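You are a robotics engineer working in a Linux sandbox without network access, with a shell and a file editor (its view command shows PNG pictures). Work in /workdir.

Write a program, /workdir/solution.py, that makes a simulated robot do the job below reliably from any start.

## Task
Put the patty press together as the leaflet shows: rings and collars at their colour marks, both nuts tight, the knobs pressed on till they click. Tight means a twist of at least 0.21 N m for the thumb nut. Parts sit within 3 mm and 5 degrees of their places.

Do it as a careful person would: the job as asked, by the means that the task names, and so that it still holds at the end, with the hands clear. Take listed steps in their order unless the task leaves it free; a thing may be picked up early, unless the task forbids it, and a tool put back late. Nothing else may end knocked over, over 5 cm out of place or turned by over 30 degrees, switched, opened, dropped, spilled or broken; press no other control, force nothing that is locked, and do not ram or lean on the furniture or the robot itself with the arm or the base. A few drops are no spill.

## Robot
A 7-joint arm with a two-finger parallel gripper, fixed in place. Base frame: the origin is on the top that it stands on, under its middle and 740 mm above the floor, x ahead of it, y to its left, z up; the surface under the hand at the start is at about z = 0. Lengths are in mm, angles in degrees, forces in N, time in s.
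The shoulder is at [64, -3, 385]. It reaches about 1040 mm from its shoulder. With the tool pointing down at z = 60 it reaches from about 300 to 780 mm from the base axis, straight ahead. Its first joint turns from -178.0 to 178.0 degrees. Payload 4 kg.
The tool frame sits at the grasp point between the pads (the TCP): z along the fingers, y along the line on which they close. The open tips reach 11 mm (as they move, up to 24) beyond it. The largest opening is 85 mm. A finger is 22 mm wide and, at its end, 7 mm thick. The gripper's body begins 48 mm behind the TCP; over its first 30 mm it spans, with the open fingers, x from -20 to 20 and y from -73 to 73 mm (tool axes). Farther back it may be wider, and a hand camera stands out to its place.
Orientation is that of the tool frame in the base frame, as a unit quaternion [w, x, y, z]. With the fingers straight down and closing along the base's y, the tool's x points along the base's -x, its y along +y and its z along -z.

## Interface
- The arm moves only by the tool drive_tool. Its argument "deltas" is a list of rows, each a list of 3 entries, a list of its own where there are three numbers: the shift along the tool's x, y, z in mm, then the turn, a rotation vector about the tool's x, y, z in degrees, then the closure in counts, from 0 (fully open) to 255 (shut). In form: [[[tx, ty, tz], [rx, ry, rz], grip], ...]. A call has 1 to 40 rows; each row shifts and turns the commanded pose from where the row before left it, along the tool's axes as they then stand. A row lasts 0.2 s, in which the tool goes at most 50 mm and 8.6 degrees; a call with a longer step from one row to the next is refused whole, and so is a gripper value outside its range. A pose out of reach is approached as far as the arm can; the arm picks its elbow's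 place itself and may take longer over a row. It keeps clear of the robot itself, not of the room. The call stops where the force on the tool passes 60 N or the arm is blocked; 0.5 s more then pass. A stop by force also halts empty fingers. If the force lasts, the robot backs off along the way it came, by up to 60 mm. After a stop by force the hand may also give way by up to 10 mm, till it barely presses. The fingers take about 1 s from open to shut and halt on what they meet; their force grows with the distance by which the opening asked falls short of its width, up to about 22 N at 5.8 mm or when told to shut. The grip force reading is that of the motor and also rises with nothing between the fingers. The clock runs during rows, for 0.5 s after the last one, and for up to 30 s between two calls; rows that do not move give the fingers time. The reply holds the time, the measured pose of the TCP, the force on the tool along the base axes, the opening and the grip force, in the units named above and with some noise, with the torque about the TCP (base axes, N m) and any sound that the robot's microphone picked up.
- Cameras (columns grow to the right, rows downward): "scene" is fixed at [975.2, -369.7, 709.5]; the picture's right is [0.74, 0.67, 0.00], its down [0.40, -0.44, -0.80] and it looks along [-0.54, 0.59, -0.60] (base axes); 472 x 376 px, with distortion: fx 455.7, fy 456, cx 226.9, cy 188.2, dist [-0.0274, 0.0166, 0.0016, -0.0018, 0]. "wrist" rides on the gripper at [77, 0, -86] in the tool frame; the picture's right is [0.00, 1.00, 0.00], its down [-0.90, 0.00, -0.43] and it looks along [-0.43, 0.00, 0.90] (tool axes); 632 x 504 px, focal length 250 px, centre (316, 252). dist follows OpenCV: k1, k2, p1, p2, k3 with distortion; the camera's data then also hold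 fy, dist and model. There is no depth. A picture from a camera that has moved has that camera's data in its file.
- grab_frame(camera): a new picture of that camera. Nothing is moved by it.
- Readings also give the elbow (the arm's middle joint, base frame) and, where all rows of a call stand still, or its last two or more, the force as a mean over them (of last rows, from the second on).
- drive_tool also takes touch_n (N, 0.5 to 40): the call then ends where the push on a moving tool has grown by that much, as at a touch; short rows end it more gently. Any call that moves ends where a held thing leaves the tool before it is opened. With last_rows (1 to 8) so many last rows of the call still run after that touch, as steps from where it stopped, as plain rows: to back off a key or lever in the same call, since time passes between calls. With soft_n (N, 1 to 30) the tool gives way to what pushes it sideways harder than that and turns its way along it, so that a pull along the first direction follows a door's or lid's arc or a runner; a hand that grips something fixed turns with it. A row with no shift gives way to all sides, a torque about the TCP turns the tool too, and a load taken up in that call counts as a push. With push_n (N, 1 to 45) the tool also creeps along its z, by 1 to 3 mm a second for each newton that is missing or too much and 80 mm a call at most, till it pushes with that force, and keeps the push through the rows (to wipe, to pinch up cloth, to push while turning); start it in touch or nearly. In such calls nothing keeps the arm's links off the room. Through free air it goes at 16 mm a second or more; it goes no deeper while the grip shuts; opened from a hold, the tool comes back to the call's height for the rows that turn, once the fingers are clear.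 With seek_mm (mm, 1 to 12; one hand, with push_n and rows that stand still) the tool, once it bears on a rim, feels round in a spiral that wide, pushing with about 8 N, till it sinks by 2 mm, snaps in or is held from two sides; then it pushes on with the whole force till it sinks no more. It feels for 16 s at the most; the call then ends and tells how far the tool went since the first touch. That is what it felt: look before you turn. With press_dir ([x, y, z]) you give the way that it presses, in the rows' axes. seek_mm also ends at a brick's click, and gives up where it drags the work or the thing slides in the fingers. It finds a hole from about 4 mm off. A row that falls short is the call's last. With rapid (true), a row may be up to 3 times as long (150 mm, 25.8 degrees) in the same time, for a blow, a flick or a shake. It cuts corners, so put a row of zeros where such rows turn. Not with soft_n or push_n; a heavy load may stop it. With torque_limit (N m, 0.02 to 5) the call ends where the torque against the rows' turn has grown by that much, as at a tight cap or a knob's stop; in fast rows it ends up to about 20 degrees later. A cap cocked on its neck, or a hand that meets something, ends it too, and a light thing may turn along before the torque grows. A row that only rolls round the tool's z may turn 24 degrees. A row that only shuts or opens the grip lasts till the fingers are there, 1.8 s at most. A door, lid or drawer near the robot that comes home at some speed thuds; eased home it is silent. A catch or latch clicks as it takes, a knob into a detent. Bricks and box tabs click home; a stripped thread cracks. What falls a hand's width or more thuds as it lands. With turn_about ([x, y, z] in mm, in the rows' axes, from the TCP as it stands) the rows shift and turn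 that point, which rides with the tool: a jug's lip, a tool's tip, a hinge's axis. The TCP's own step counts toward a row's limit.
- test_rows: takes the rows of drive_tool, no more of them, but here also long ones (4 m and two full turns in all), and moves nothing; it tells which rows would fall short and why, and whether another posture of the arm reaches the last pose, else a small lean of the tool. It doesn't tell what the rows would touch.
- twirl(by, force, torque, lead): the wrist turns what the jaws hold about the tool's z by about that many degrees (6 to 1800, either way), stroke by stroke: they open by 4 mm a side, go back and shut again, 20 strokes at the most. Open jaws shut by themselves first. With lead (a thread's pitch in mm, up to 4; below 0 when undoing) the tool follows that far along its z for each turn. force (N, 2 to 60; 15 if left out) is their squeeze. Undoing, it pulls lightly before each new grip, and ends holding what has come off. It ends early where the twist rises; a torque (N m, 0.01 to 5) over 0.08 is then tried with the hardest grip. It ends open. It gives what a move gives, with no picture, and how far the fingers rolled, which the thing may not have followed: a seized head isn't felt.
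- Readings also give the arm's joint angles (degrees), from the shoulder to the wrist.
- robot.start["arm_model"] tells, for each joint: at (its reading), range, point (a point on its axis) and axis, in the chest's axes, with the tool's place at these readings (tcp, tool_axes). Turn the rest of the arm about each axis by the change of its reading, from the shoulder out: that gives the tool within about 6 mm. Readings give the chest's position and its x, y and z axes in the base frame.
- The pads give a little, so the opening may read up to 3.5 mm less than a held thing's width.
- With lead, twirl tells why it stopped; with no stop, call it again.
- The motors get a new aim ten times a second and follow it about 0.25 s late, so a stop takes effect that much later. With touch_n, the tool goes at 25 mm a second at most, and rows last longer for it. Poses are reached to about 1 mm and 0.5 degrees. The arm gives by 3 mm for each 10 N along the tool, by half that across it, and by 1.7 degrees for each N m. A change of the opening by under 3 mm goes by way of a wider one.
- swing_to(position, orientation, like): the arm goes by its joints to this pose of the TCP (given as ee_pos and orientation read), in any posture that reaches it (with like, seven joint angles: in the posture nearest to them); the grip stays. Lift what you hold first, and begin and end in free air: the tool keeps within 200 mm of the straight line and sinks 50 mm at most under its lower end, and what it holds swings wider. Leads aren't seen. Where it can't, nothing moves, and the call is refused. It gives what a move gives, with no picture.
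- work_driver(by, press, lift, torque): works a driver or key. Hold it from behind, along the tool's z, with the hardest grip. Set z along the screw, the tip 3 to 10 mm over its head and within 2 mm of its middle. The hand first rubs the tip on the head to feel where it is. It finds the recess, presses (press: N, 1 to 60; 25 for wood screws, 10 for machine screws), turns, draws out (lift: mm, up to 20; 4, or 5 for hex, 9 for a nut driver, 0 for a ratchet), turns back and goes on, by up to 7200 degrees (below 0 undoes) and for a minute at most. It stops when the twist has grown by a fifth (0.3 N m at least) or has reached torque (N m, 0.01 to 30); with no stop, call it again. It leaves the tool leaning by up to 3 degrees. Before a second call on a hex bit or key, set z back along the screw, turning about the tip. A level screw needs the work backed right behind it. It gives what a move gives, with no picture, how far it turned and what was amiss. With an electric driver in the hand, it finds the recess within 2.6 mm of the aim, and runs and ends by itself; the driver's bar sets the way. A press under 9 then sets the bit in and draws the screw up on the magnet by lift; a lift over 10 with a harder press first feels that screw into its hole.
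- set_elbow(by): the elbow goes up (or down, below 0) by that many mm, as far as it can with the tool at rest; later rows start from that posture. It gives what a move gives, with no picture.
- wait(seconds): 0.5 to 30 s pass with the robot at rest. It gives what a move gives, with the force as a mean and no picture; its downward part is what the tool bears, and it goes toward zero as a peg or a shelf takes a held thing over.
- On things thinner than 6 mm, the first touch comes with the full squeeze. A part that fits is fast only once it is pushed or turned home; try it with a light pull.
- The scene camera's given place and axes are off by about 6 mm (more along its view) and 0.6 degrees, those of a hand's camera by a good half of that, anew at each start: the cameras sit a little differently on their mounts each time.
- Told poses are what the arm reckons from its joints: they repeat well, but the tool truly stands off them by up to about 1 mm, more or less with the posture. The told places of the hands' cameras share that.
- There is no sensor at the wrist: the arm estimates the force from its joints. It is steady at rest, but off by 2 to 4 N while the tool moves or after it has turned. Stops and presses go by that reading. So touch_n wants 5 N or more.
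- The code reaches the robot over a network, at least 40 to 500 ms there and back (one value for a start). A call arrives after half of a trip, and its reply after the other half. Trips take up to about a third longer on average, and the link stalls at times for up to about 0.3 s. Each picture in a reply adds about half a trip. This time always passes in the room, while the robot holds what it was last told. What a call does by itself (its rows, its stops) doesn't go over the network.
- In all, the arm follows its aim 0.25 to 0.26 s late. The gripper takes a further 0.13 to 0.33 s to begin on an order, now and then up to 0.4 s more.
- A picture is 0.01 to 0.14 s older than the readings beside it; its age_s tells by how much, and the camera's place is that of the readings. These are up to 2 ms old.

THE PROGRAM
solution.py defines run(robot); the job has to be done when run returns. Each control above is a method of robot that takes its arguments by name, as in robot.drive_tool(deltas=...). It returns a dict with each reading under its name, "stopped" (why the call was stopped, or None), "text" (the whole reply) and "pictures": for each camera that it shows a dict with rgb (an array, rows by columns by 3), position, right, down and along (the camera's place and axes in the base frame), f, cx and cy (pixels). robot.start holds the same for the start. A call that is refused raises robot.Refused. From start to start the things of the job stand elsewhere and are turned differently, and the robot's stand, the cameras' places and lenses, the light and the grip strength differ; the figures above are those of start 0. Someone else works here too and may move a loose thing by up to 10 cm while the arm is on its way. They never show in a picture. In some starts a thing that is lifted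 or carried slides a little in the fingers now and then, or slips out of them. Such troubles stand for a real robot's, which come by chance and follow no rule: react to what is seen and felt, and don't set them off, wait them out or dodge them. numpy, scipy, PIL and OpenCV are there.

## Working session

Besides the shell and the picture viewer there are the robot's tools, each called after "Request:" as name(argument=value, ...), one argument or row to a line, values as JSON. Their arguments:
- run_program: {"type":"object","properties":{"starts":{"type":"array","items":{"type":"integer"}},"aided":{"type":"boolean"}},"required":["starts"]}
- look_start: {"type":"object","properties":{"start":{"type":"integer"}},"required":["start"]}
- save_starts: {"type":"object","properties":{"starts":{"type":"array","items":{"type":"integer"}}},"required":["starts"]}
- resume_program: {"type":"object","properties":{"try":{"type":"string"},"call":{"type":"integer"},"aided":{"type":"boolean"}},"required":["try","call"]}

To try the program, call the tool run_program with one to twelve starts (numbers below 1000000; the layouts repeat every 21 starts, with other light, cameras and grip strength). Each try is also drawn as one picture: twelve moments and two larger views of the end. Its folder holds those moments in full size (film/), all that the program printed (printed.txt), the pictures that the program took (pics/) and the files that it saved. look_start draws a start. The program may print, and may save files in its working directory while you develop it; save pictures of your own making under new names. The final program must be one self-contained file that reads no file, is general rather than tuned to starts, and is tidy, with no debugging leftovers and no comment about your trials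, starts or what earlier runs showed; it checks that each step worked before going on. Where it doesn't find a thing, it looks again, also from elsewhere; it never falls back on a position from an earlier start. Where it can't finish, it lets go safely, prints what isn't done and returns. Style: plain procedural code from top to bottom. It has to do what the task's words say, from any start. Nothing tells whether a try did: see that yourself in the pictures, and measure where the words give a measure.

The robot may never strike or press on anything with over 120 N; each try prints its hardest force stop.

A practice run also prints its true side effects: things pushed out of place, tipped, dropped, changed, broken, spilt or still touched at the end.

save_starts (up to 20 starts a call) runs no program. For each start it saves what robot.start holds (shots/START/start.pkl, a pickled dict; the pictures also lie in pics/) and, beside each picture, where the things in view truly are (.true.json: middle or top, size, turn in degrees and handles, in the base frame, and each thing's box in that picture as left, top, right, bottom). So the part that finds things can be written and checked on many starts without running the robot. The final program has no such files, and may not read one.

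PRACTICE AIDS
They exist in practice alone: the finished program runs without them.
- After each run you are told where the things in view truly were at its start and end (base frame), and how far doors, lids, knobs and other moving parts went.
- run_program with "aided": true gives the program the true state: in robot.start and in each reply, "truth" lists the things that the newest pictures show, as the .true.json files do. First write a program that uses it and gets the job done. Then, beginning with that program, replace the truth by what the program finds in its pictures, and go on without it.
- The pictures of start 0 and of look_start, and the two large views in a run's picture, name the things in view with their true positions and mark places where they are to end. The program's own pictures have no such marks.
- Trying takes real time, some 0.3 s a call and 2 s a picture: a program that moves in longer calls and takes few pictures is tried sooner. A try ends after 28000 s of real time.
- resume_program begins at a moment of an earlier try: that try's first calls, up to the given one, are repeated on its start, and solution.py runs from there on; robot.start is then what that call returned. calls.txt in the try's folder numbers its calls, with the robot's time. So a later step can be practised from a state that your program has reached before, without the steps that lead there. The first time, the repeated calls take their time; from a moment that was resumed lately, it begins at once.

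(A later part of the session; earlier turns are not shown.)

View /workdir/pics/scenes0.png

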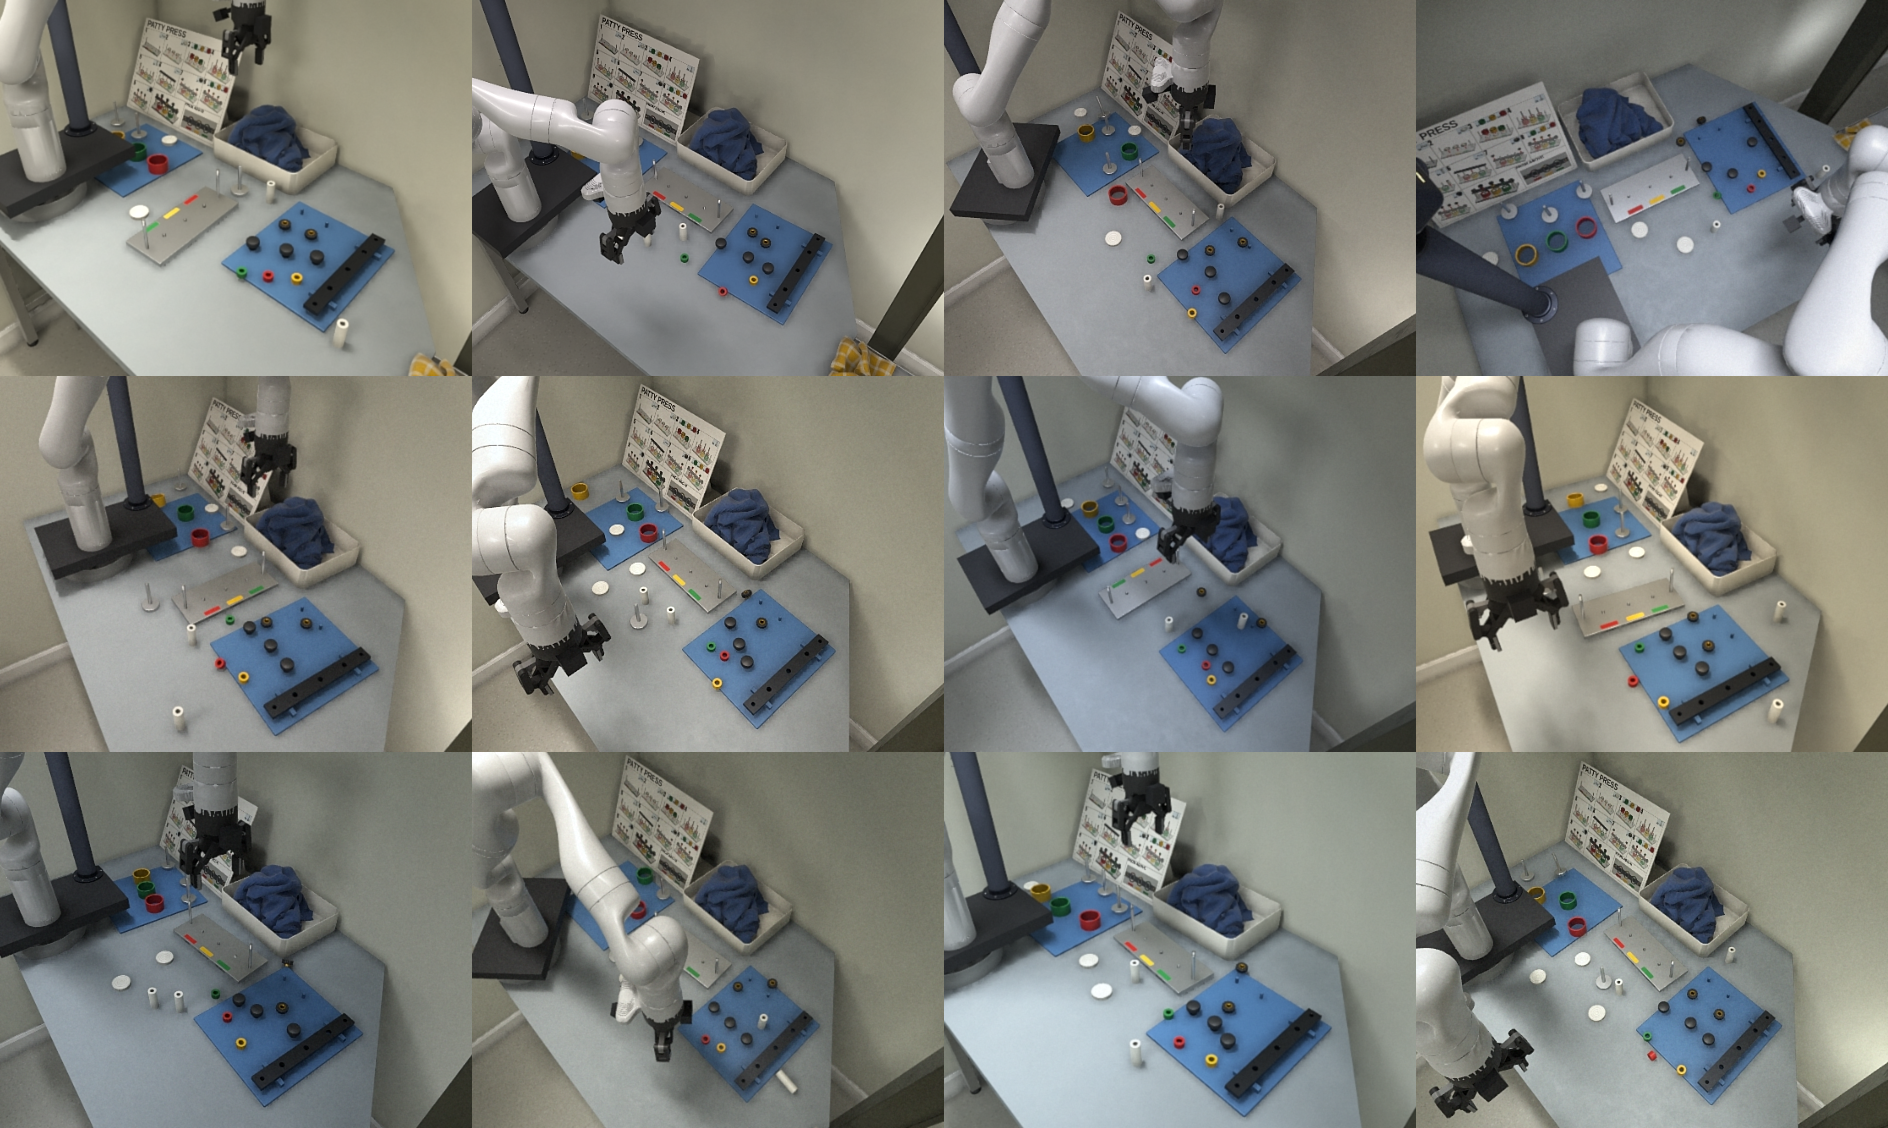

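View /workdir/pics/scenes1.png

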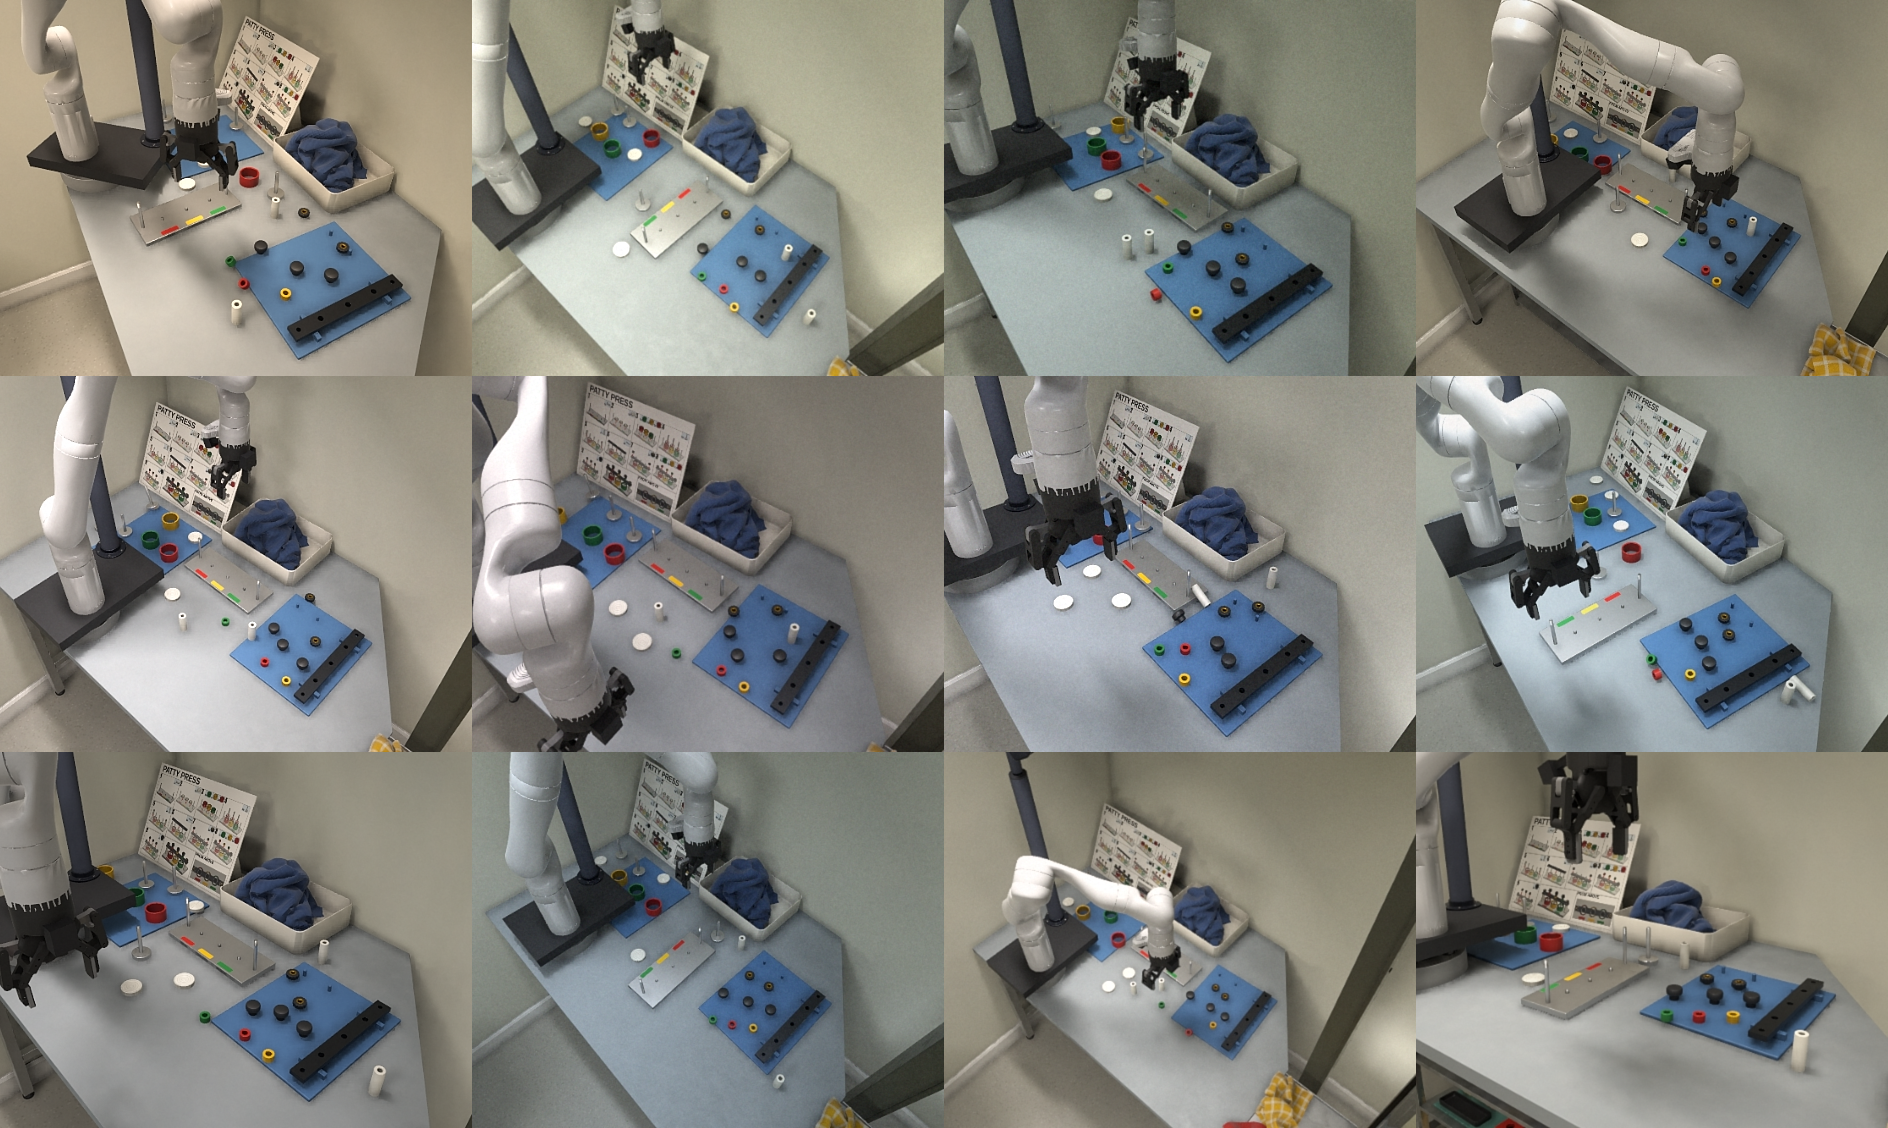

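```bash
mkdir -p /workdir/dev; cd /workdir; cat > dev/base.py <<'EOF'
import numpy as np, cv2, pickle, time
from scipy.spatial.transform import Rotation as Rot

S = {}

def quat_R(q):
    return Rot.from_quat([q[1], q[2], q[3], q[0]]).as_matrix()
def R_quat(R):
    q = Rot.from_matrix(R).as_quat()
    return [float(q[3]), float(q[0]), float(q[1]), float(q[2])]
def note(r):
    S['r'] = r
    S['p'] = np.array(r['ee_pos'], float)
    S['R'] = quat_R(r['orientation'])
    return r
def init(robot):
    S['robot'] = robot; S['g'] = 0; S['n'] = 0
    note(robot.start)
def down(yaw):
    """yaw: heading of tool -x (the camera looks that way)"""
    c, s = np.cos(np.radians(yaw)), np.sin(np.radians(yaw))
    return np.array([[-c, -s, 0], [-s, c, 0], [0, 0, -1.0]])
def rows_to(p0, R0, p1, R1, g, step=40, turn=8):
    rv = Rot.from_matrix(R0.T @ R1).as_rotvec()
    n = max(1, int(np.ceil(max(np.linalg.norm(p1 - p0) / step, np.degrees(np.linalg.norm(rv)) / turn))))
    rows = []
    for i in range(n):
        Ri = R0 @ Rot.from_rotvec(rv * i / n).as_matrix()
        rows.append([(Ri.T @ (p1 - p0) / n).tolist(), np.degrees(rv / n).tolist(), int(g)])
    return rows
def move(p, R=None, g=None, step=40, turn=8, still=0, **kw):
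    p = np.array(p, float)
    if R is None: R = S['R']
    if g is not None: S['g'] = g
    rows = rows_to(S['p'], S['R'], p, R, S['g'], step, turn) + [[[0,0,0],[0,0,0],int(S['g'])]]*still
    for i in range(0, len(rows), 40):
        r = note(S['robot'].drive_tool(deltas=rows[i:i+40], **kw))
        if r['stopped']: break
    return r
def grip(g, n=1, **kw):
    S['g'] = g
    return note(S['robot'].drive_tool(deltas=[[[0,0,0],[0,0,0],int(g)]]*n, **kw))
def snap(name, cam='wrist'):
    r = S['robot'].grab_frame(camera=cam)
    d = dict(r['pictures'][cam]); d['ee_pos'] = S['p']; d['R'] = S['R']; d['truth'] = r.get('truth'); d['width']=S['r']['gripper_width']
    pickle.dump(d, open(f'{name}.pkl', 'wb'))
    return r
def show(tag, r=None):
    r = r or S['r']
    print(tag, 't', r['time_s'], 'p', r['ee_pos'], 'F', r['force'], 'T', r['torque'], 'w', r['gripper_width'], r['grip_force'], 'q', r.get('joint angles'), r['stopped'])
CAM_P = np.array([77, 0, -86.]); CAM_R = np.array([[0, -0.9025, -0.4305], [1, 0, 0], [0, -0.4305, 0.9025]])
def cam_pose(c, target, up):
    a = np.array(target, float) - c; a /= np.linalg.norm(a)
    d = -np.array(up, float); d -= a * (d @ a); d /= np.linalg.norm(d)
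    C = np.array([np.cross(d, a), d, a]).T
    R = C @ CAM_R.T
    R = Rot.from_matrix(R).as_matrix()
    return np.array(c) - R @ CAM_P, R
EOF
cat > dev/util.py <<'EOF'
import numpy as np, cv2, pickle, json, glob
def ray(c,u,v):
    x=np.array([[[u,v]]],float)
    K=np.array([[c['f'],0,c['cx']],[0,c.get('fy',c['f']),c['cy']],[0,0,1]])
    n=cv2.undistortPoints(x,K,np.array(c.get('dist',[0]*5),float))[0,0]
    return np.array(c['right'])*n[0]+np.array(c['down'])*n[1]+np.array(c['along'])
def onz(c,u,v,z):
    d=ray(c,u,v); p=np.array(c['position']); return p+d*(z-p[2])/d[2]
def proj(c,P):
    P=np.atleast_2d(P)-c['position']
    X=np.stack([P@c['right'],P@c['down'],P@c['along']],-1)
    K=np.array([[c['f'],0,c['cx']],[0,c.get('fy',c['f']),c['cy']],[0,0,1]])
    return cv2.projectPoints(X.astype(float),np.zeros(3),np.zeros(3),K,np.array(c.get('dist',[0]*5),float))[0][:,0]
def tri(obs):
    A=np.zeros((3,3));b=np.zeros(3)
    for c,u,v in obs:
        d=ray(c,u,v);d/=np.linalg.norm(d);M=np.eye(3)-np.outer(d,d);A+=M;b+=M@np.array(c['position'])
    return np.linalg.solve(A,b)
def start(s): return pickle.load(open(f'/workdir/shots/{s}/start.pkl','rb'))
EOF
cd dev; python3 -c "
from util import *
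c=start(0)['pictures']['scene']; c2=start(21)['pictures']['scene']; c3=start(42)['pictures']['scene']
print('leaflet foot',onz(c,128,107,0),onz(c,210,146,0))
print('leaflet top',tri([(c,143,17),(c2,645-472,755-752)]),tri([(c,243,57),(c3,1642-1416,820-752)]))
print('pole foot',tri([(c,80,130),(c2,589-472,879-752),(c3,1462-1416,906-752)]))
print('pole up',tri([(c,62,0),(c2,570-472,775-752)]))
print('plate corner',tri([(c,132,146),(c2,633-472,899-752),(c3,1526-1416,914-752)]))
"

```

```text
leaflet foot [-223.4841053   443.72633901    0.        ] [159.85561501 449.84657862   0.        ]
leaflet top [-367.53626418  675.66473641  222.22595607] [265.40640737 470.65676711 292.63908743]
pole foot [-60.41470463 174.94221445  91.06818237]
pole up [-149.10175605  250.68612327  398.74081967]
plate corner [111.10089119 223.81368736  88.21973944]
```

```bash
cd /workdir; cat > dev/e1.py <<'EOF'
def run(robot):
    init(robot)
    print(robot.start.keys())
    print([a for a in dir(robot) if not a.startswith('_')])
    # look at the stand
    for i,(c,t,up) in enumerate([((420,200,450),(0,100,100),(0,0,-1)),((250,330,420),(0,500,150),(0,0,-1))]):
        pass
    def go(p,R,name):
        rows=rows_to(S['p'],S['R'],np.array(p,float),R,0)
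        t=robot.test_rows(deltas=rows[:40]); print(name,'test',t['text'], [k for k in t])
        move(p,R); show(name); print(S['r']['pictures'].keys()); snap(name); snap(name+'s','scene')
    go((300,330,380),down(90),'a')
    go((100,380,380),down(90),'b')
    p,R=cam_pose(np.array([60,290,400.]),(60,500,170),(0,-0.7,-0.7))
    print(p,R)
    go((-30,380,380),down(90),'c')
    go((300,330,380),down(90),'d')
    go((400,150,300),down(180),'e')
    print(S['r']['text'])
EOF
cat dev/base.py dev/e1.py > solution.py
```

```text
(no output)
```

Request:
run_program(
  starts=[0],
  aided=true,
)

```text
start 0: the program ran to its end; ended at 14 s after 20 calls; force stops 0; side effects: none; picture: runs/004_start0/film.png
truly, at the start (base frame, mm): press base middle [356.0, 166.0, 49.0], turned -87.0 degrees; red mould ring middle [139.0, 271.0, 24.0], turned -1.0 degrees; press plunger middle [-166.0, 359.0, 42.0], turned -4.0 degrees; red stem collar middle [610.0, 160.0, 15.0], turned 124.0 degrees; mould disc middle [245.0, 118.0, 6.0], turned 39.0 degrees; yellow mould ring middle [-52.0, 270.0, 24.0], turned 0.0 degrees; press plunger middle [-39.0, 347.0, 50.0], turned 130.0 degrees; yellow stem collar middle [657.0, 194.0, 15.0], turned 75.0 degrees; mould disc middle [52.0, 389.0, 14.0], turned -82.0 degrees; green mould ring middle [46.0, 272.0, 24.0], turned -114.0 degrees; press plunger middle [366.0, 350.0, 42.0], turned -177.0 degrees; green stem collar middle [563.0, 132.0, 15.0], turned 2.0 degrees; spacer sleeve middle [447.0, 373.0, 29.0], turned -168.0 degrees; spacer sleeve middle [795.0, 130.0, 29.0], turned 76.0 degrees; press bridge middle [725.0, 275.0, 25.0], turned 90.0 degrees; plunger knob middle [528.0, 209.0, 21.0],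 turned -107.0 degrees
truly, at the end (base frame, mm): press base middle [356.0, 166.0, 49.0], turned -87.0 degrees; mould disc middle [-194.0, 282.0, 6.0], turned 113.0 degrees; red mould ring middle [139.0, 271.0, 24.0], turned -1.0 degrees; press plunger middle [-166.0, 359.0, 42.0], turned -4.0 degrees; red stem collar middle [610.0, 160.0, 15.0], turned 124.0 degrees; mould disc middle [245.0, 118.0, 6.0], turned 39.0 degrees; yellow mould ring middle [-52.0, 270.0, 24.0], turned 0.0 degrees; press plunger middle [-39.0, 347.0, 50.0], turned 130.0 degrees; yellow stem collar middle [657.0, 194.0, 15.0], turned 75.0 degrees; mould disc middle [52.0, 389.0, 14.0], turned -82.0 degrees; green mould ring middle [46.0, 272.0, 24.0], turned -114.0 degrees; press plunger middle [366.0, 350.0, 42.0], turned -177.0 degrees; green stem collar middle [563.0, 132.0, 15.0], turned 2.0 degrees; spacer sleeve middle [447.0, 373.0, 29.0], turned -168.0 degrees; spacer sleeve middle [795.0, 130.0, 29.0], turned 76.0 degrees; press bridge middle [725.0, 275.0, 25.0], turned 90.0 degrees
dict_keys(['stopped', 'text', 'time_s', 'ee_pos', 'orientation', 'force', 'torque', 'gripper_width', 'grip_force', 'joint angles', 'elbow', 'chest position', 'chest axes', 'truth', 'pictures', 'arm_model'])
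['Refused', 'start']
a test every row is in reach ['stopped', 'text', 'every row is in reach', 'truth', 'pictures']
a t 3.3 p [299.7, 329.7, 379.8] F [2.9, -2.4, -3.6] T [0.0, 0.81, 0.23] w 85.1 0.1 q [5.8, 40.9, -86.6, 92.3, 41.0, 85.8, 175.1] None
dict_keys([])
b test every row is in reach ['stopped', 'text', 'every row is in reach', 'truth', 'pictures']
b t 5.8 p [99.7, 379.3, 379.8] F [2.5, -1.8, -3.3] T [-0.15, 0.74, 0.03] w 85.1 0.1 q [32.0, 37.5, -87.4, 96.6, 37.7, 83.3, 146.1] None
dict_keys([])
[ 60.         388.67075611 340.09105335] [[ 1.54390389e-16 -1.00000000e+00 -1.11022302e-16]
 [-9.56834344e-01 -1.78676518e-16  2.90633856e-01]
 [-2.90633856e-01  5.55111512e-17 -9.56834344e-01]]
c test every row is in reach ['stopped', 'text', 'every row is in reach', 'truth', 'pictures']
c t 7.8 p [-30.1, 380.6, 379.9] F [4.0, -3.1, -3.2] T [0.2, 0.95, 0.27] w 85.1 0.1 q [53.4, 34.5, -81.3, 95.0, 34.6, 81.1, 130.9] None
dict_keys([])
d test every row is in reach ['stopped', 'text', 'every row is in reach', 'truth', 'pictures']
d t 11.5 p [300.0, 330.5, 378.7] F [3.4, -1.9, -2.8] T [-0.15, 0.96, 0.16] w 85.1 0.0 q [6.6, 46.3, -92.8, 91.9, 46.1, 90.9, 170.2] None
dict_keys([])
e test would fall short: row 4, 5, 6, 7, 8, 9, 10, 11, 12 (row 4: joint 6, 7 at its end (1 is at the shoulder); short by 16.0 mm and 7.0 degrees; another posture of the arm reaches the last pose) ['stopped', 'text', 'would fall short', 'truth', 'pictures']
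e t 13.5 p [325.0, 283.2, 358.3] F [3.1, -3.0, -3.9] T [0.17, 0.94, 0.13] w 85.1 0.1 q [7.9, 72.3, -122.5, 98.6, 64.9, 117.3, 175.3] None
dict_keys([])
time_s: 13.5
ee_pos: [325.0, 283.2, 358.3]
orientation: [0.0, 0.835, -0.551, -0.001]
force: [3.1, -3.0, -3.9]
torque: [0.17, 0.94, 0.13]
gripper_width: 85.1
grip_force: 0.1
joint angles: [7.9, 72.3, -122.5, 98.6, 64.9, 117.3, 175.3]
elbow: [456.9, 40.1, 518.0]
out of reach, approached as far as the arm can: row 4 (row 4: joint 6, 7 at its end (1 is at the shoulder); short by 16.0 mm and 7.0 degrees)
joints allow a turn about the tool's z of: [360.0, 0.0]
chest position: [0.1, 0.1, 384.9]
chest axes: [[1.0, 0.0, 0.0], [0.0, 1.0, 0.0], [0.0, 0.0, 1.0]]
```

```bash
cd /workdir; ls -R runs/004_start0 | head -60; cat runs/004_start0/calls.txt | cut -c1-200; cat > dev/sheet.py <<'EOF'
import sys,pickle,numpy as np
from PIL import Image
def load(f):
    if f.endswith('.pkl'): return Image.fromarray(np.asarray(pickle.load(open(f,'rb'))['rgb']).astype('uint8'))
    return Image.open(f).convert('RGB')
out,cols,scale=sys.argv[1],int(sys.argv[2]),float(sys.argv[3])
ims=[load(f) for f in sys.argv[4:]]
ims=[i.resize((int(i.width*scale),int(i.height*scale)),Image.LANCZOS) for i in ims]
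w=max(i.width for i in ims);h=max(i.height for i in ims)
W=Image.new('RGB',(w*cols,h*((len(ims)+cols-1)//cols)))
for k,i in enumerate(ims): W.paste(i,(k%cols*w,k//cols*h))
W.save(out)
EOF
cd runs/004_start0; python3 ../../dev/sheet.py ../../pics/a.png 3 1 a.pkl b.pkl c.pkl as.pkl bs.pkl cs.pkl
```

```text
runs/004_start0:
a.pkl
as.pkl
b.pkl
bs.pkl
c.pkl
calls.txt
cs.pkl
d.pkl
ds.pkl
e.pkl
es.pkl
film
film.png
pics
printed.txt
solution.py

runs/004_start0/film:
00_0s.png
01_4s.png
02_4s.png
03_6s.png
04_6s.png
05_8s.png
06_8s.png
07_12s.png
08_12s.png
09_14s.png
10_14s.png
11_14s.png

runs/004_start0/pics:
000_scene.json
000_scene.png
000_wrist.json
000_wrist.png
003_wrist.json
003_wrist.png
004_scene.json
004_scene.png
007_wrist.json
007_wrist.png
008_scene.json
008_scene.png
011_wrist.json
011_wrist.png
012_scene.json
012_scene.png
015_wrist.json
015_wrist.png
016_scene.json
016_scene.png
019_wrist.json
019_wrist.png
020_scene.json
020_scene.png
1 0.1 s test_rows
2 3.3 s drive_tool
3 3.5 s grab_frame
4 3.7 s grab_frame
5 3.9 s test_rows
6 5.8 s drive_tool
7 6.0 s grab_frame
8 6.2 s grab_frame
9 6.4 s test_rows
10 7.8 s drive_tool
11 8.0 s grab_frame
12 8.2 s grab_frame
13 8.4 s test_rows
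14 11.5 s drive_tool
15 11.7 s grab_frame
16 11.8 s grab_frame
17 12.0 s test_rows
18 13.5 s drive_tool
19 13.7 s grab_frame
20 13.9 s grab_frame
```

View /workdir/pics/a.png

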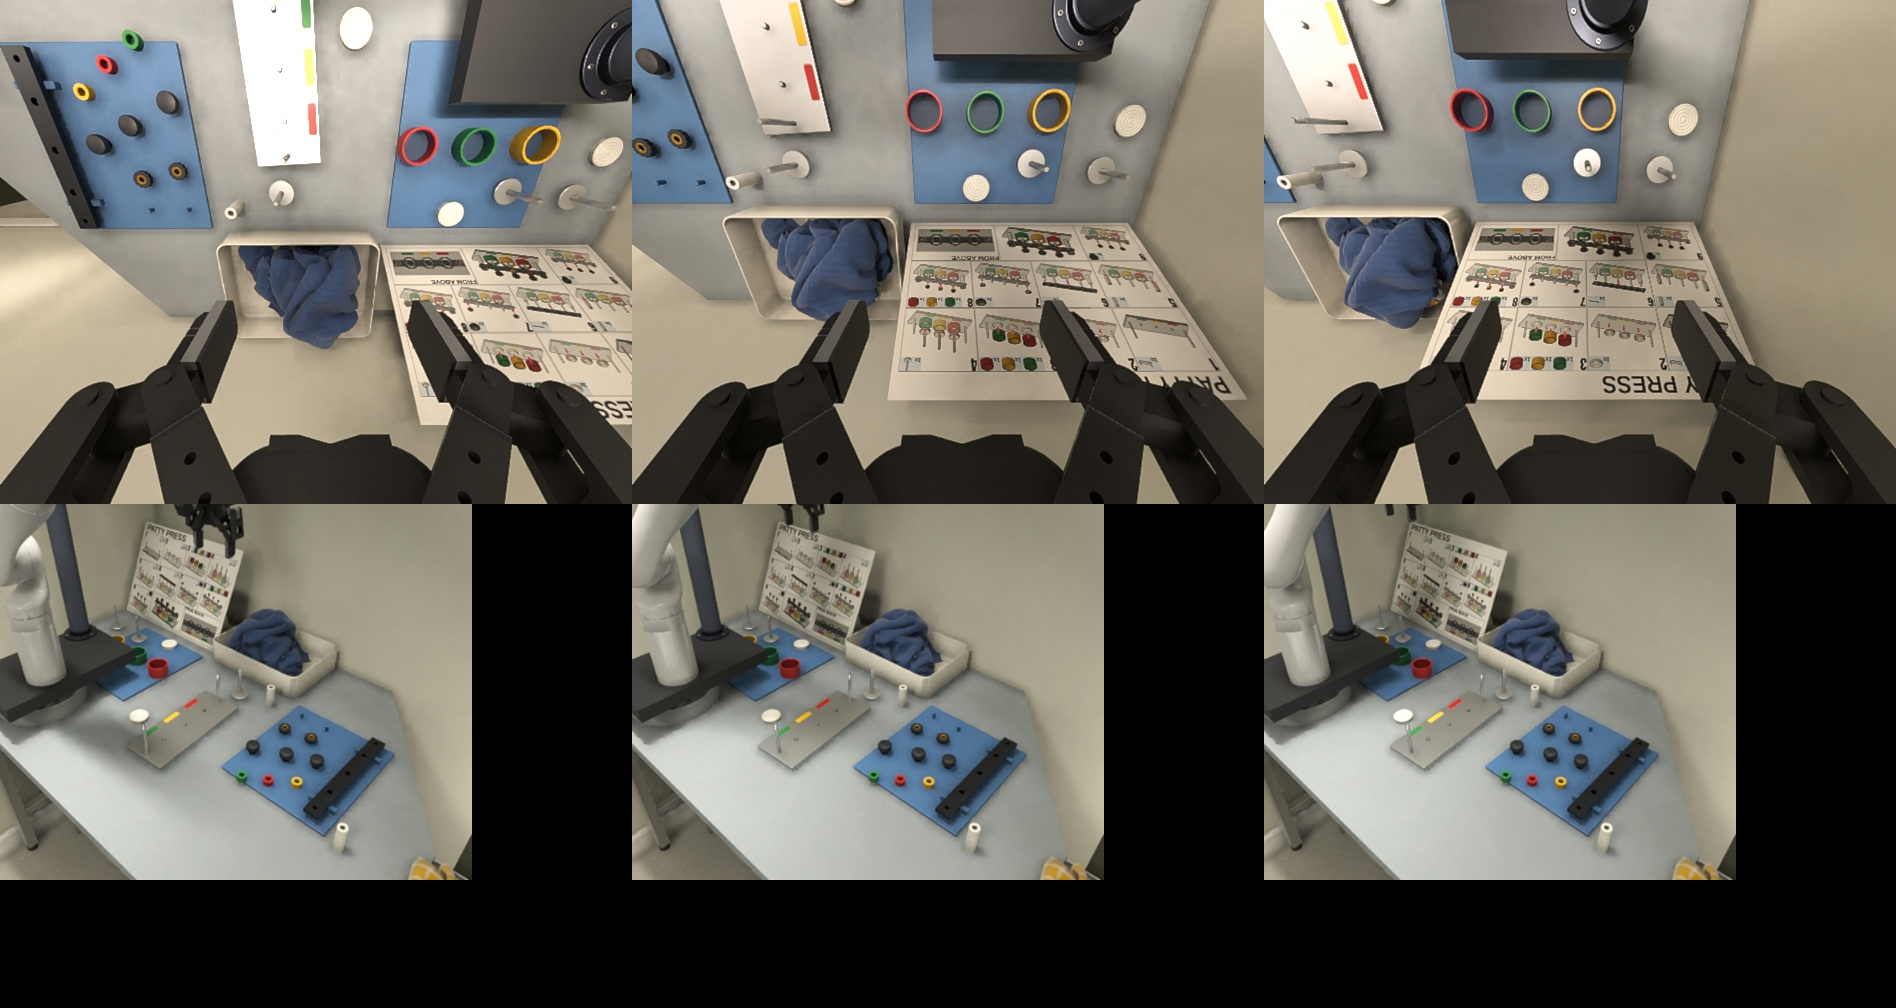

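```bash
cd /workdir/dev; cat > t1.py <<'EOF'
from util import *
from scipy.spatial.transform import Rotation as Rot
np.set_printoptions(precision=2,suppress=True)
L=lambda n:pickle.load(open(f'/workdir/runs/004_start0/{n}.pkl','rb'))
a,b,c=L('a'),L('b'),L('c')
print('plate corner top',tri([(a,461,104),(b,934-632,59),(c,1454-1264,53)]))
print('plate corner bot',tri([(a,450,102),(b,934-632,61),(c,1463-1264,59)]))
print('plate corner2 top',tri([(b,1112-632,54),(c,1631-1264,52)]))
print('pole flange',tri([(b,1085-632,20),(c,1605-1264,15)]))
print('leaf top',tri([(a,421,424),(b,888-632,400)]))
print('leaf foot',tri([(a,382,246),(b,912-632,224)]),tri([(b,1137-632,222),(c,1694-1264,222)]))
print('tray',tri([(a,219,236),(b,724-632,212)]))
for n in 'abc':
    print([(t['name'],t['centre']) for t in L(n)['truth']], len(L(n)['truth']))
for s in (0,1,2,12):
    m=start(s)['arm_model']
    P=np.array(m['point']);A=np.array(m['axis']);at=np.array(m['at'])
    R=np.eye(3);t=np.zeros(3)
    print(s)
    for i in range(7):
        p=R@P[i]+t;ax=R@A[i]
        print(i,p+[0,0,384.8],ax)
        Ri=Rot.from_rotvec(ax*np.radians(-at[i])).as_matrix()
        R=Ri@R;t=Ri@(t-p)+p
    print(R@m['tcp']+t+[0,0,384.8],(R@np.array(m['tool_axes']).T).round(2).tolist())
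EOF
python3 t1.py
```

```text
plate corner top [116.99 221.52 102.89]
plate corner bot [118.45 218.32  74.17]
plate corner2 top [-87.9  220.72 111.24]
pole flange [-58.22 183.58  92.04]
leaf top [169.13 583.57 277.71]
leaf foot [168.62 459.9    9.69] [-225.24  441.07   57.06]
tray [470.91 418.42  62.71]
[('press base', [356.0, 166.0, 49.0]), ('mould disc', [-194.0, 282.0, 6.0]), ('red mould ring', [139.0, 271.0, 24.0]), ('press plunger', [-166.0, 359.0, 42.0]), ('red stem collar', [610.0, 160.0, 15.0]), ('mould disc', [245.0, 118.0, 6.0]), ('yellow mould ring', [-52.0, 270.0, 24.0]), ('press plunger', [-39.0, 347.0, 50.0]), ('yellow stem collar', [657.0, 194.0, 15.0]), ('mould disc', [52.0, 389.0, 14.0]), ('green mould ring', [46.0, 272.0, 24.0]), ('press plunger', [366.0, 350.0, 42.0]), ('green stem collar', [563.0, 132.0, 15.0]), ('spacer sleeve', [447.0, 373.0, 29.0]), ('spacer sleeve', [795.0, 130.0, 29.0]), ('press bridge', [725.0, 275.0, 25.0])] 16
[('press base', [356.0, 166.0, 49.0]), ('mould disc', [-194.0, 282.0, 6.0]), ('red mould ring', [139.0, 271.0, 24.0]), ('press plunger', [-166.0, 359.0, 42.0]), ('red stem collar', [610.0, 160.0, 15.0]), ('mould disc', [245.0, 118.0, 6.0]), ('yellow mould ring', [-52.0, 270.0, 24.0]), ('press plunger', [-39.0, 347.0, 50.0]), ('yellow stem collar', [657.0, 194.0, 15.0]), ('mould disc', [52.0, 389.0, 14.0]), ('green mould ring', [46.0, 272.0, 24.0]), ('press plunger', [366.0, 350.0, 42.0]), ('green stem collar', [563.0, 132.0, 15.0]), ('spacer sleeve', [447.0, 373.0, 29.0]), ('spacer sleeve', [795.0, 130.0, 29.0]), ('press bridge', [725.0, 275.0, 25.0])] 16
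[('press base', [356.0, 166.0, 49.0]), ('mould disc', [-194.0, 282.0, 6.0]), ('red mould ring', [139.0, 271.0, 24.0]), ('press plunger', [-166.0, 359.0, 42.0]), ('red stem collar', [610.0, 160.0, 15.0]), ('mould disc', [245.0, 118.0, 6.0]), ('yellow mould ring', [-52.0, 270.0, 24.0]), ('press plunger', [-39.0, 347.0, 50.0]), ('yellow stem collar', [657.0, 194.0, 15.0]), ('mould disc', [52.0, 389.0, 14.0]), ('green mould ring', [46.0, 272.0, 24.0]), ('press plunger', [366.0, 350.0, 42.0]), ('green stem collar', [563.0, 132.0, 15.0]), ('spacer sleeve', [447.0, 373.0, 29.0]), ('spacer sleeve', [795.0, 130.0, 29.0]), ('press bridge', [725.0, 275.0, 25.0])] 16
0
0 [ 60.    0.  256.5] [0. 0. 1.]
1 [ 60.06  -5.38 384.8 ] [-0.  1.  0.]
2 [ 59.99 -11.73 595.22] [ 0.  0. -1.]
3 [ 59.94  -5.36 805.56] [-0.  1.  0.]
4 [  59.9     1.03 1014.02] [ 0.  0. -1.]
5 [  59.96    1.17 1119.92] [-0.  1.  0.]
6 [  59.89    1.28 1287.32] [ 0.  0. -1.]
[  59.87    1.31 1429.42] [[-1.0, 0.0, -0.0], [-0.0, -1.0, -0.0], [-0.0, -0.0, 1.0]]
1
0 [ 60.    0.  256.5] [0. 0. 1.]
1 [ 60.    -5.38 384.8 ] [-0.  1.  0.]
2 [ 59.96 -11.75 595.18] [ 0.  0. -1.]
3 [ 59.95  -5.34 805.57] [-0.  1. -0.]
4 [  59.96    0.96 1013.96] [ 0. -0. -1.]
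5 [  59.91    1.09 1119.96] [-0.  1. -0.]
6 [  59.88    1.34 1287.36] [ 0. -0. -1.]
[  59.86    1.35 1429.46] [[-1.0, 0.0, -0.0], [-0.0, -1.0, 0.0], [-0.0, 0.0, 1.0]]
2
0 [ 60.    0.  256.5] [0. 0. 1.]
1 [ 59.96  -5.34 384.8 ] [-0.  1.  0.]
2 [ 59.98 -11.74 595.27] [-0. -0. -1.]
3 [ 59.98  -5.42 805.61] [-0.  1. -0.]
4 [  60.      0.95 1014.09] [-0. -0. -1.]
5 [  60.04    1.16 1119.95] [-0.  1. -0.]
6 [  60.01    1.4  1287.45] [-0. -0. -1.]
[  59.98    1.44 1429.45] [[-1.0, 0.0, 0.0], [-0.0, -1.0, 0.0], [0.0, 0.0, 1.0]]
12
0 [ 60.    0.  256.5] [0. 0. 1.]
1 [ 60.01  -5.42 384.8 ] [0. 1. 0.]
2 [ 59.96 -11.75 595.18] [ 0. -0. -1.]
3 [ 59.99  -5.33 805.56] [ 0.  1. -0.]
4 [  60.03    1.04 1013.96] [ 0. -0. -1.]
5 [  60.01    1.22 1119.89] [ 0.  1. -0.]
6 [  60.03    1.38 1287.29] [ 0. -0. -1.]
[  60.08    1.34 1429.39] [[-1.0, -0.0, -0.0], [0.0, -1.0, 0.0], [-0.0, 0.0, 1.0]]
```

```bash
cd /workdir; cat > dev/e2.py <<'EOF'
def run(robot):
    init(robot)
    def go(p,R,name):
        move(p,R); show(name); snap(name)
    move((250,380,380),down(90))
    Rt=Rot.from_rotvec([np.radians(20),0,0]).as_matrix()@down(90)
    move((120,440,330),Rt)
    k=0
    for (y,z),xs in (((500,235),(120,20,-80,-170)),((462,155),(-170,-80,20,120)),((430,115),(100,0,-120))):
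        for x in xs:
            go((x,y,z),Rt,f'l{k}');k+=1
    move((-120,420,250),Rt)
EOF
cat dev/base.py dev/e2.py > solution.py
```

```text
(no output)
```

Request:
run_program(
  starts=[0],
  aided=true,
)

```text
start 0: the program ran to its end; ended at 23 s after 25 calls; force stops 0; side effects: none; picture: runs/005_start0/film.png
truly, at the start (base frame, mm): press base middle [356.0, 166.0, 49.0], turned -87.0 degrees; red mould ring middle [139.0, 271.0, 24.0], turned -1.0 degrees; press plunger middle [-166.0, 359.0, 42.0], turned -4.0 degrees; red stem collar middle [610.0, 160.0, 15.0], turned 124.0 degrees; mould disc middle [245.0, 118.0, 6.0], turned 39.0 degrees; yellow mould ring middle [-52.0, 270.0, 24.0], turned 0.0 degrees; press plunger middle [-39.0, 347.0, 50.0], turned 130.0 degrees; yellow stem collar middle [657.0, 194.0, 15.0], turned 75.0 degrees; mould disc middle [52.0, 389.0, 14.0], turned -82.0 degrees; green mould ring middle [46.0, 272.0, 24.0], turned -114.0 degrees; press plunger middle [366.0, 350.0, 42.0], turned -177.0 degrees; green stem collar middle [563.0, 132.0, 15.0], turned 2.0 degrees; spacer sleeve middle [447.0, 373.0, 29.0], turned -168.0 degrees; spacer sleeve middle [795.0, 130.0, 29.0], turned 76.0 degrees; press bridge middle [725.0, 275.0, 25.0], turned 90.0 degrees; plunger knob middle [528.0, 209.0, 21.0], turned -107.0 degrees
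truly, at the end (base frame, mm): press base middle [356.0, 166.0, 49.0], turned -87.0 degrees; red mould ring middle [139.0, 271.0, 24.0], turned -1.0 degrees; press plunger middle [-166.0, 359.0, 42.0], turned -4.0 degrees; red stem collar middle [610.0, 160.0, 15.0], turned 124.0 degrees; mould disc middle [245.0, 118.0, 6.0], turned 39.0 degrees; yellow mould ring middle [-52.0, 270.0, 24.0], turned 0.0 degrees; press plunger middle [-39.0, 347.0, 50.0], turned 130.0 degrees; yellow stem collar middle [657.0, 194.0, 15.0], turned 75.0 degrees; mould disc middle [52.0, 389.0, 14.0], turned -82.0 degrees; green mould ring middle [46.0, 272.0, 24.0], turned -114.0 degrees; press plunger middle [366.0, 350.0, 42.0], turned -177.0 degrees; green stem collar middle [563.0, 132.0, 15.0], turned 2.0 degrees; spacer sleeve middle [447.0, 373.0, 29.0], turned -168.0 degrees; spacer sleeve middle [795.0, 130.0, 29.0], turned 76.0 degrees; press bridge middle [725.0, 275.0, 25.0], turned 90.0 degrees; plunger knob middle [528.0, 209.0, 21.0], turned -107.0 degrees
l0 t 5.8 p [121.1, 500.2, 233.5] F [1.8, -0.9, -3.8] T [-0.13, 0.57, 0.24] w 85.1 0.1 q [42.7, 41.8, -59.3, 110.0, 61.7, 39.4, 134.2] None
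l1 t 7.3 p [20.4, 499.6, 235.9] F [3.1, -2.0, -3.7] T [0.11, 0.73, 0.47] w 85.1 0.1 q [58.5, 39.4, -56.1, 110.7, 63.6, 40.7, 119.1] None
l2 t 8.7 p [-79.9, 499.8, 234.6] F [1.7, -2.3, -2.5] T [0.18, 0.51, 0.22] w 85.1 0.1 q [74.9, 40.7, -53.5, 106.6, 64.2, 45.4, 107.3] None
l3 t 10.1 p [-170.6, 500.4, 234.8] F [2.0, -1.5, -3.0] T [0.08, 0.7, 0.38] w 85.1 0.1 q [88.7, 43.9, -51.6, 99.0, 63.7, 51.3, 100.9] None
l4 t 11.7 p [-170.1, 461.5, 156.0] F [2.2, -0.6, -3.4] T [-0.13, 0.71, 0.32] w 85.1 0.1 q [94.5, 47.4, -43.4, 109.5, 77.5, 41.9, 82.1] None
l5 t 13.1 p [-79.4, 461.9, 154.9] F [1.3, -1.2, -4.2] T [0.16, 0.67, 0.22] w 85.1 0.0 q [82.5, 43.8, -41.7, 117.5, 82.9, 34.4, 84.9] None
l6 t 14.6 p [19.6, 461.0, 154.7] F [0.1, -0.3, -4.9] T [-0.15, 0.55, 0.23] w 85.1 0.1 q [68.5, 41.4, -39.8, 121.7, 85.5, 27.3, 94.1] None
l7 t 16.0 p [119.8, 461.6, 154.5] F [1.2, -0.9, -3.2] T [-0.03, 0.46, 0.25] w 85.1 0.1 q [52.9, 41.3, -38.9, 121.4, 82.7, 21.1, 111.7] None
l8 t 17.4 p [100.0, 430.8, 115.3] F [2.9, -0.9, -1.5] T [-0.19, 0.83, 0.52] w 85.1 0.0 q [52.6, 48.5, -43.3, 128.5, 109.7, 29.0, 83.9] None
l9 t 18.9 p [0.3, 429.0, 114.9] F [2.6, -2.8, -3.7] T [0.35, 0.66, 0.37] w 85.1 0.1 q [67.5, 50.9, -47.6, 128.1, 106.2, 38.6, 72.3] None
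l10 t 21.3 p [-119.5, 430.1, 115.9] F [3.8, -1.2, -4.4] T [-0.05, 0.84, 0.25] w 85.1 0.0 q [85.1, 53.7, -50.0, 120.1, 95.8, 45.6, 68.0] None
```

```bash
cd /workdir/runs/005_start0; python3 -c "
import pickle,numpy as np,cv2
from PIL import Image
ims=[pickle.load(open(f'l{k}.pkl','rb'))['rgb'][::-1,::-1] for k in range(11)]
def sh(ks,n):
    a=[cv2.resize(ims[k][100:,:],None,fx=1.6,fy=1.6,interpolation=cv2.INTER_CUBIC) for k in ks]
    Image.fromarray(np.vstack([np.hstack(a[:2]),np.hstack(a[2:])])).save(f'/workdir/pics/{n}.png')
sh([3,2,1,0],'a');sh([4,5,6,7],'b');sh([10,9,8,8],'c')
"
```

```text
(no output)
```

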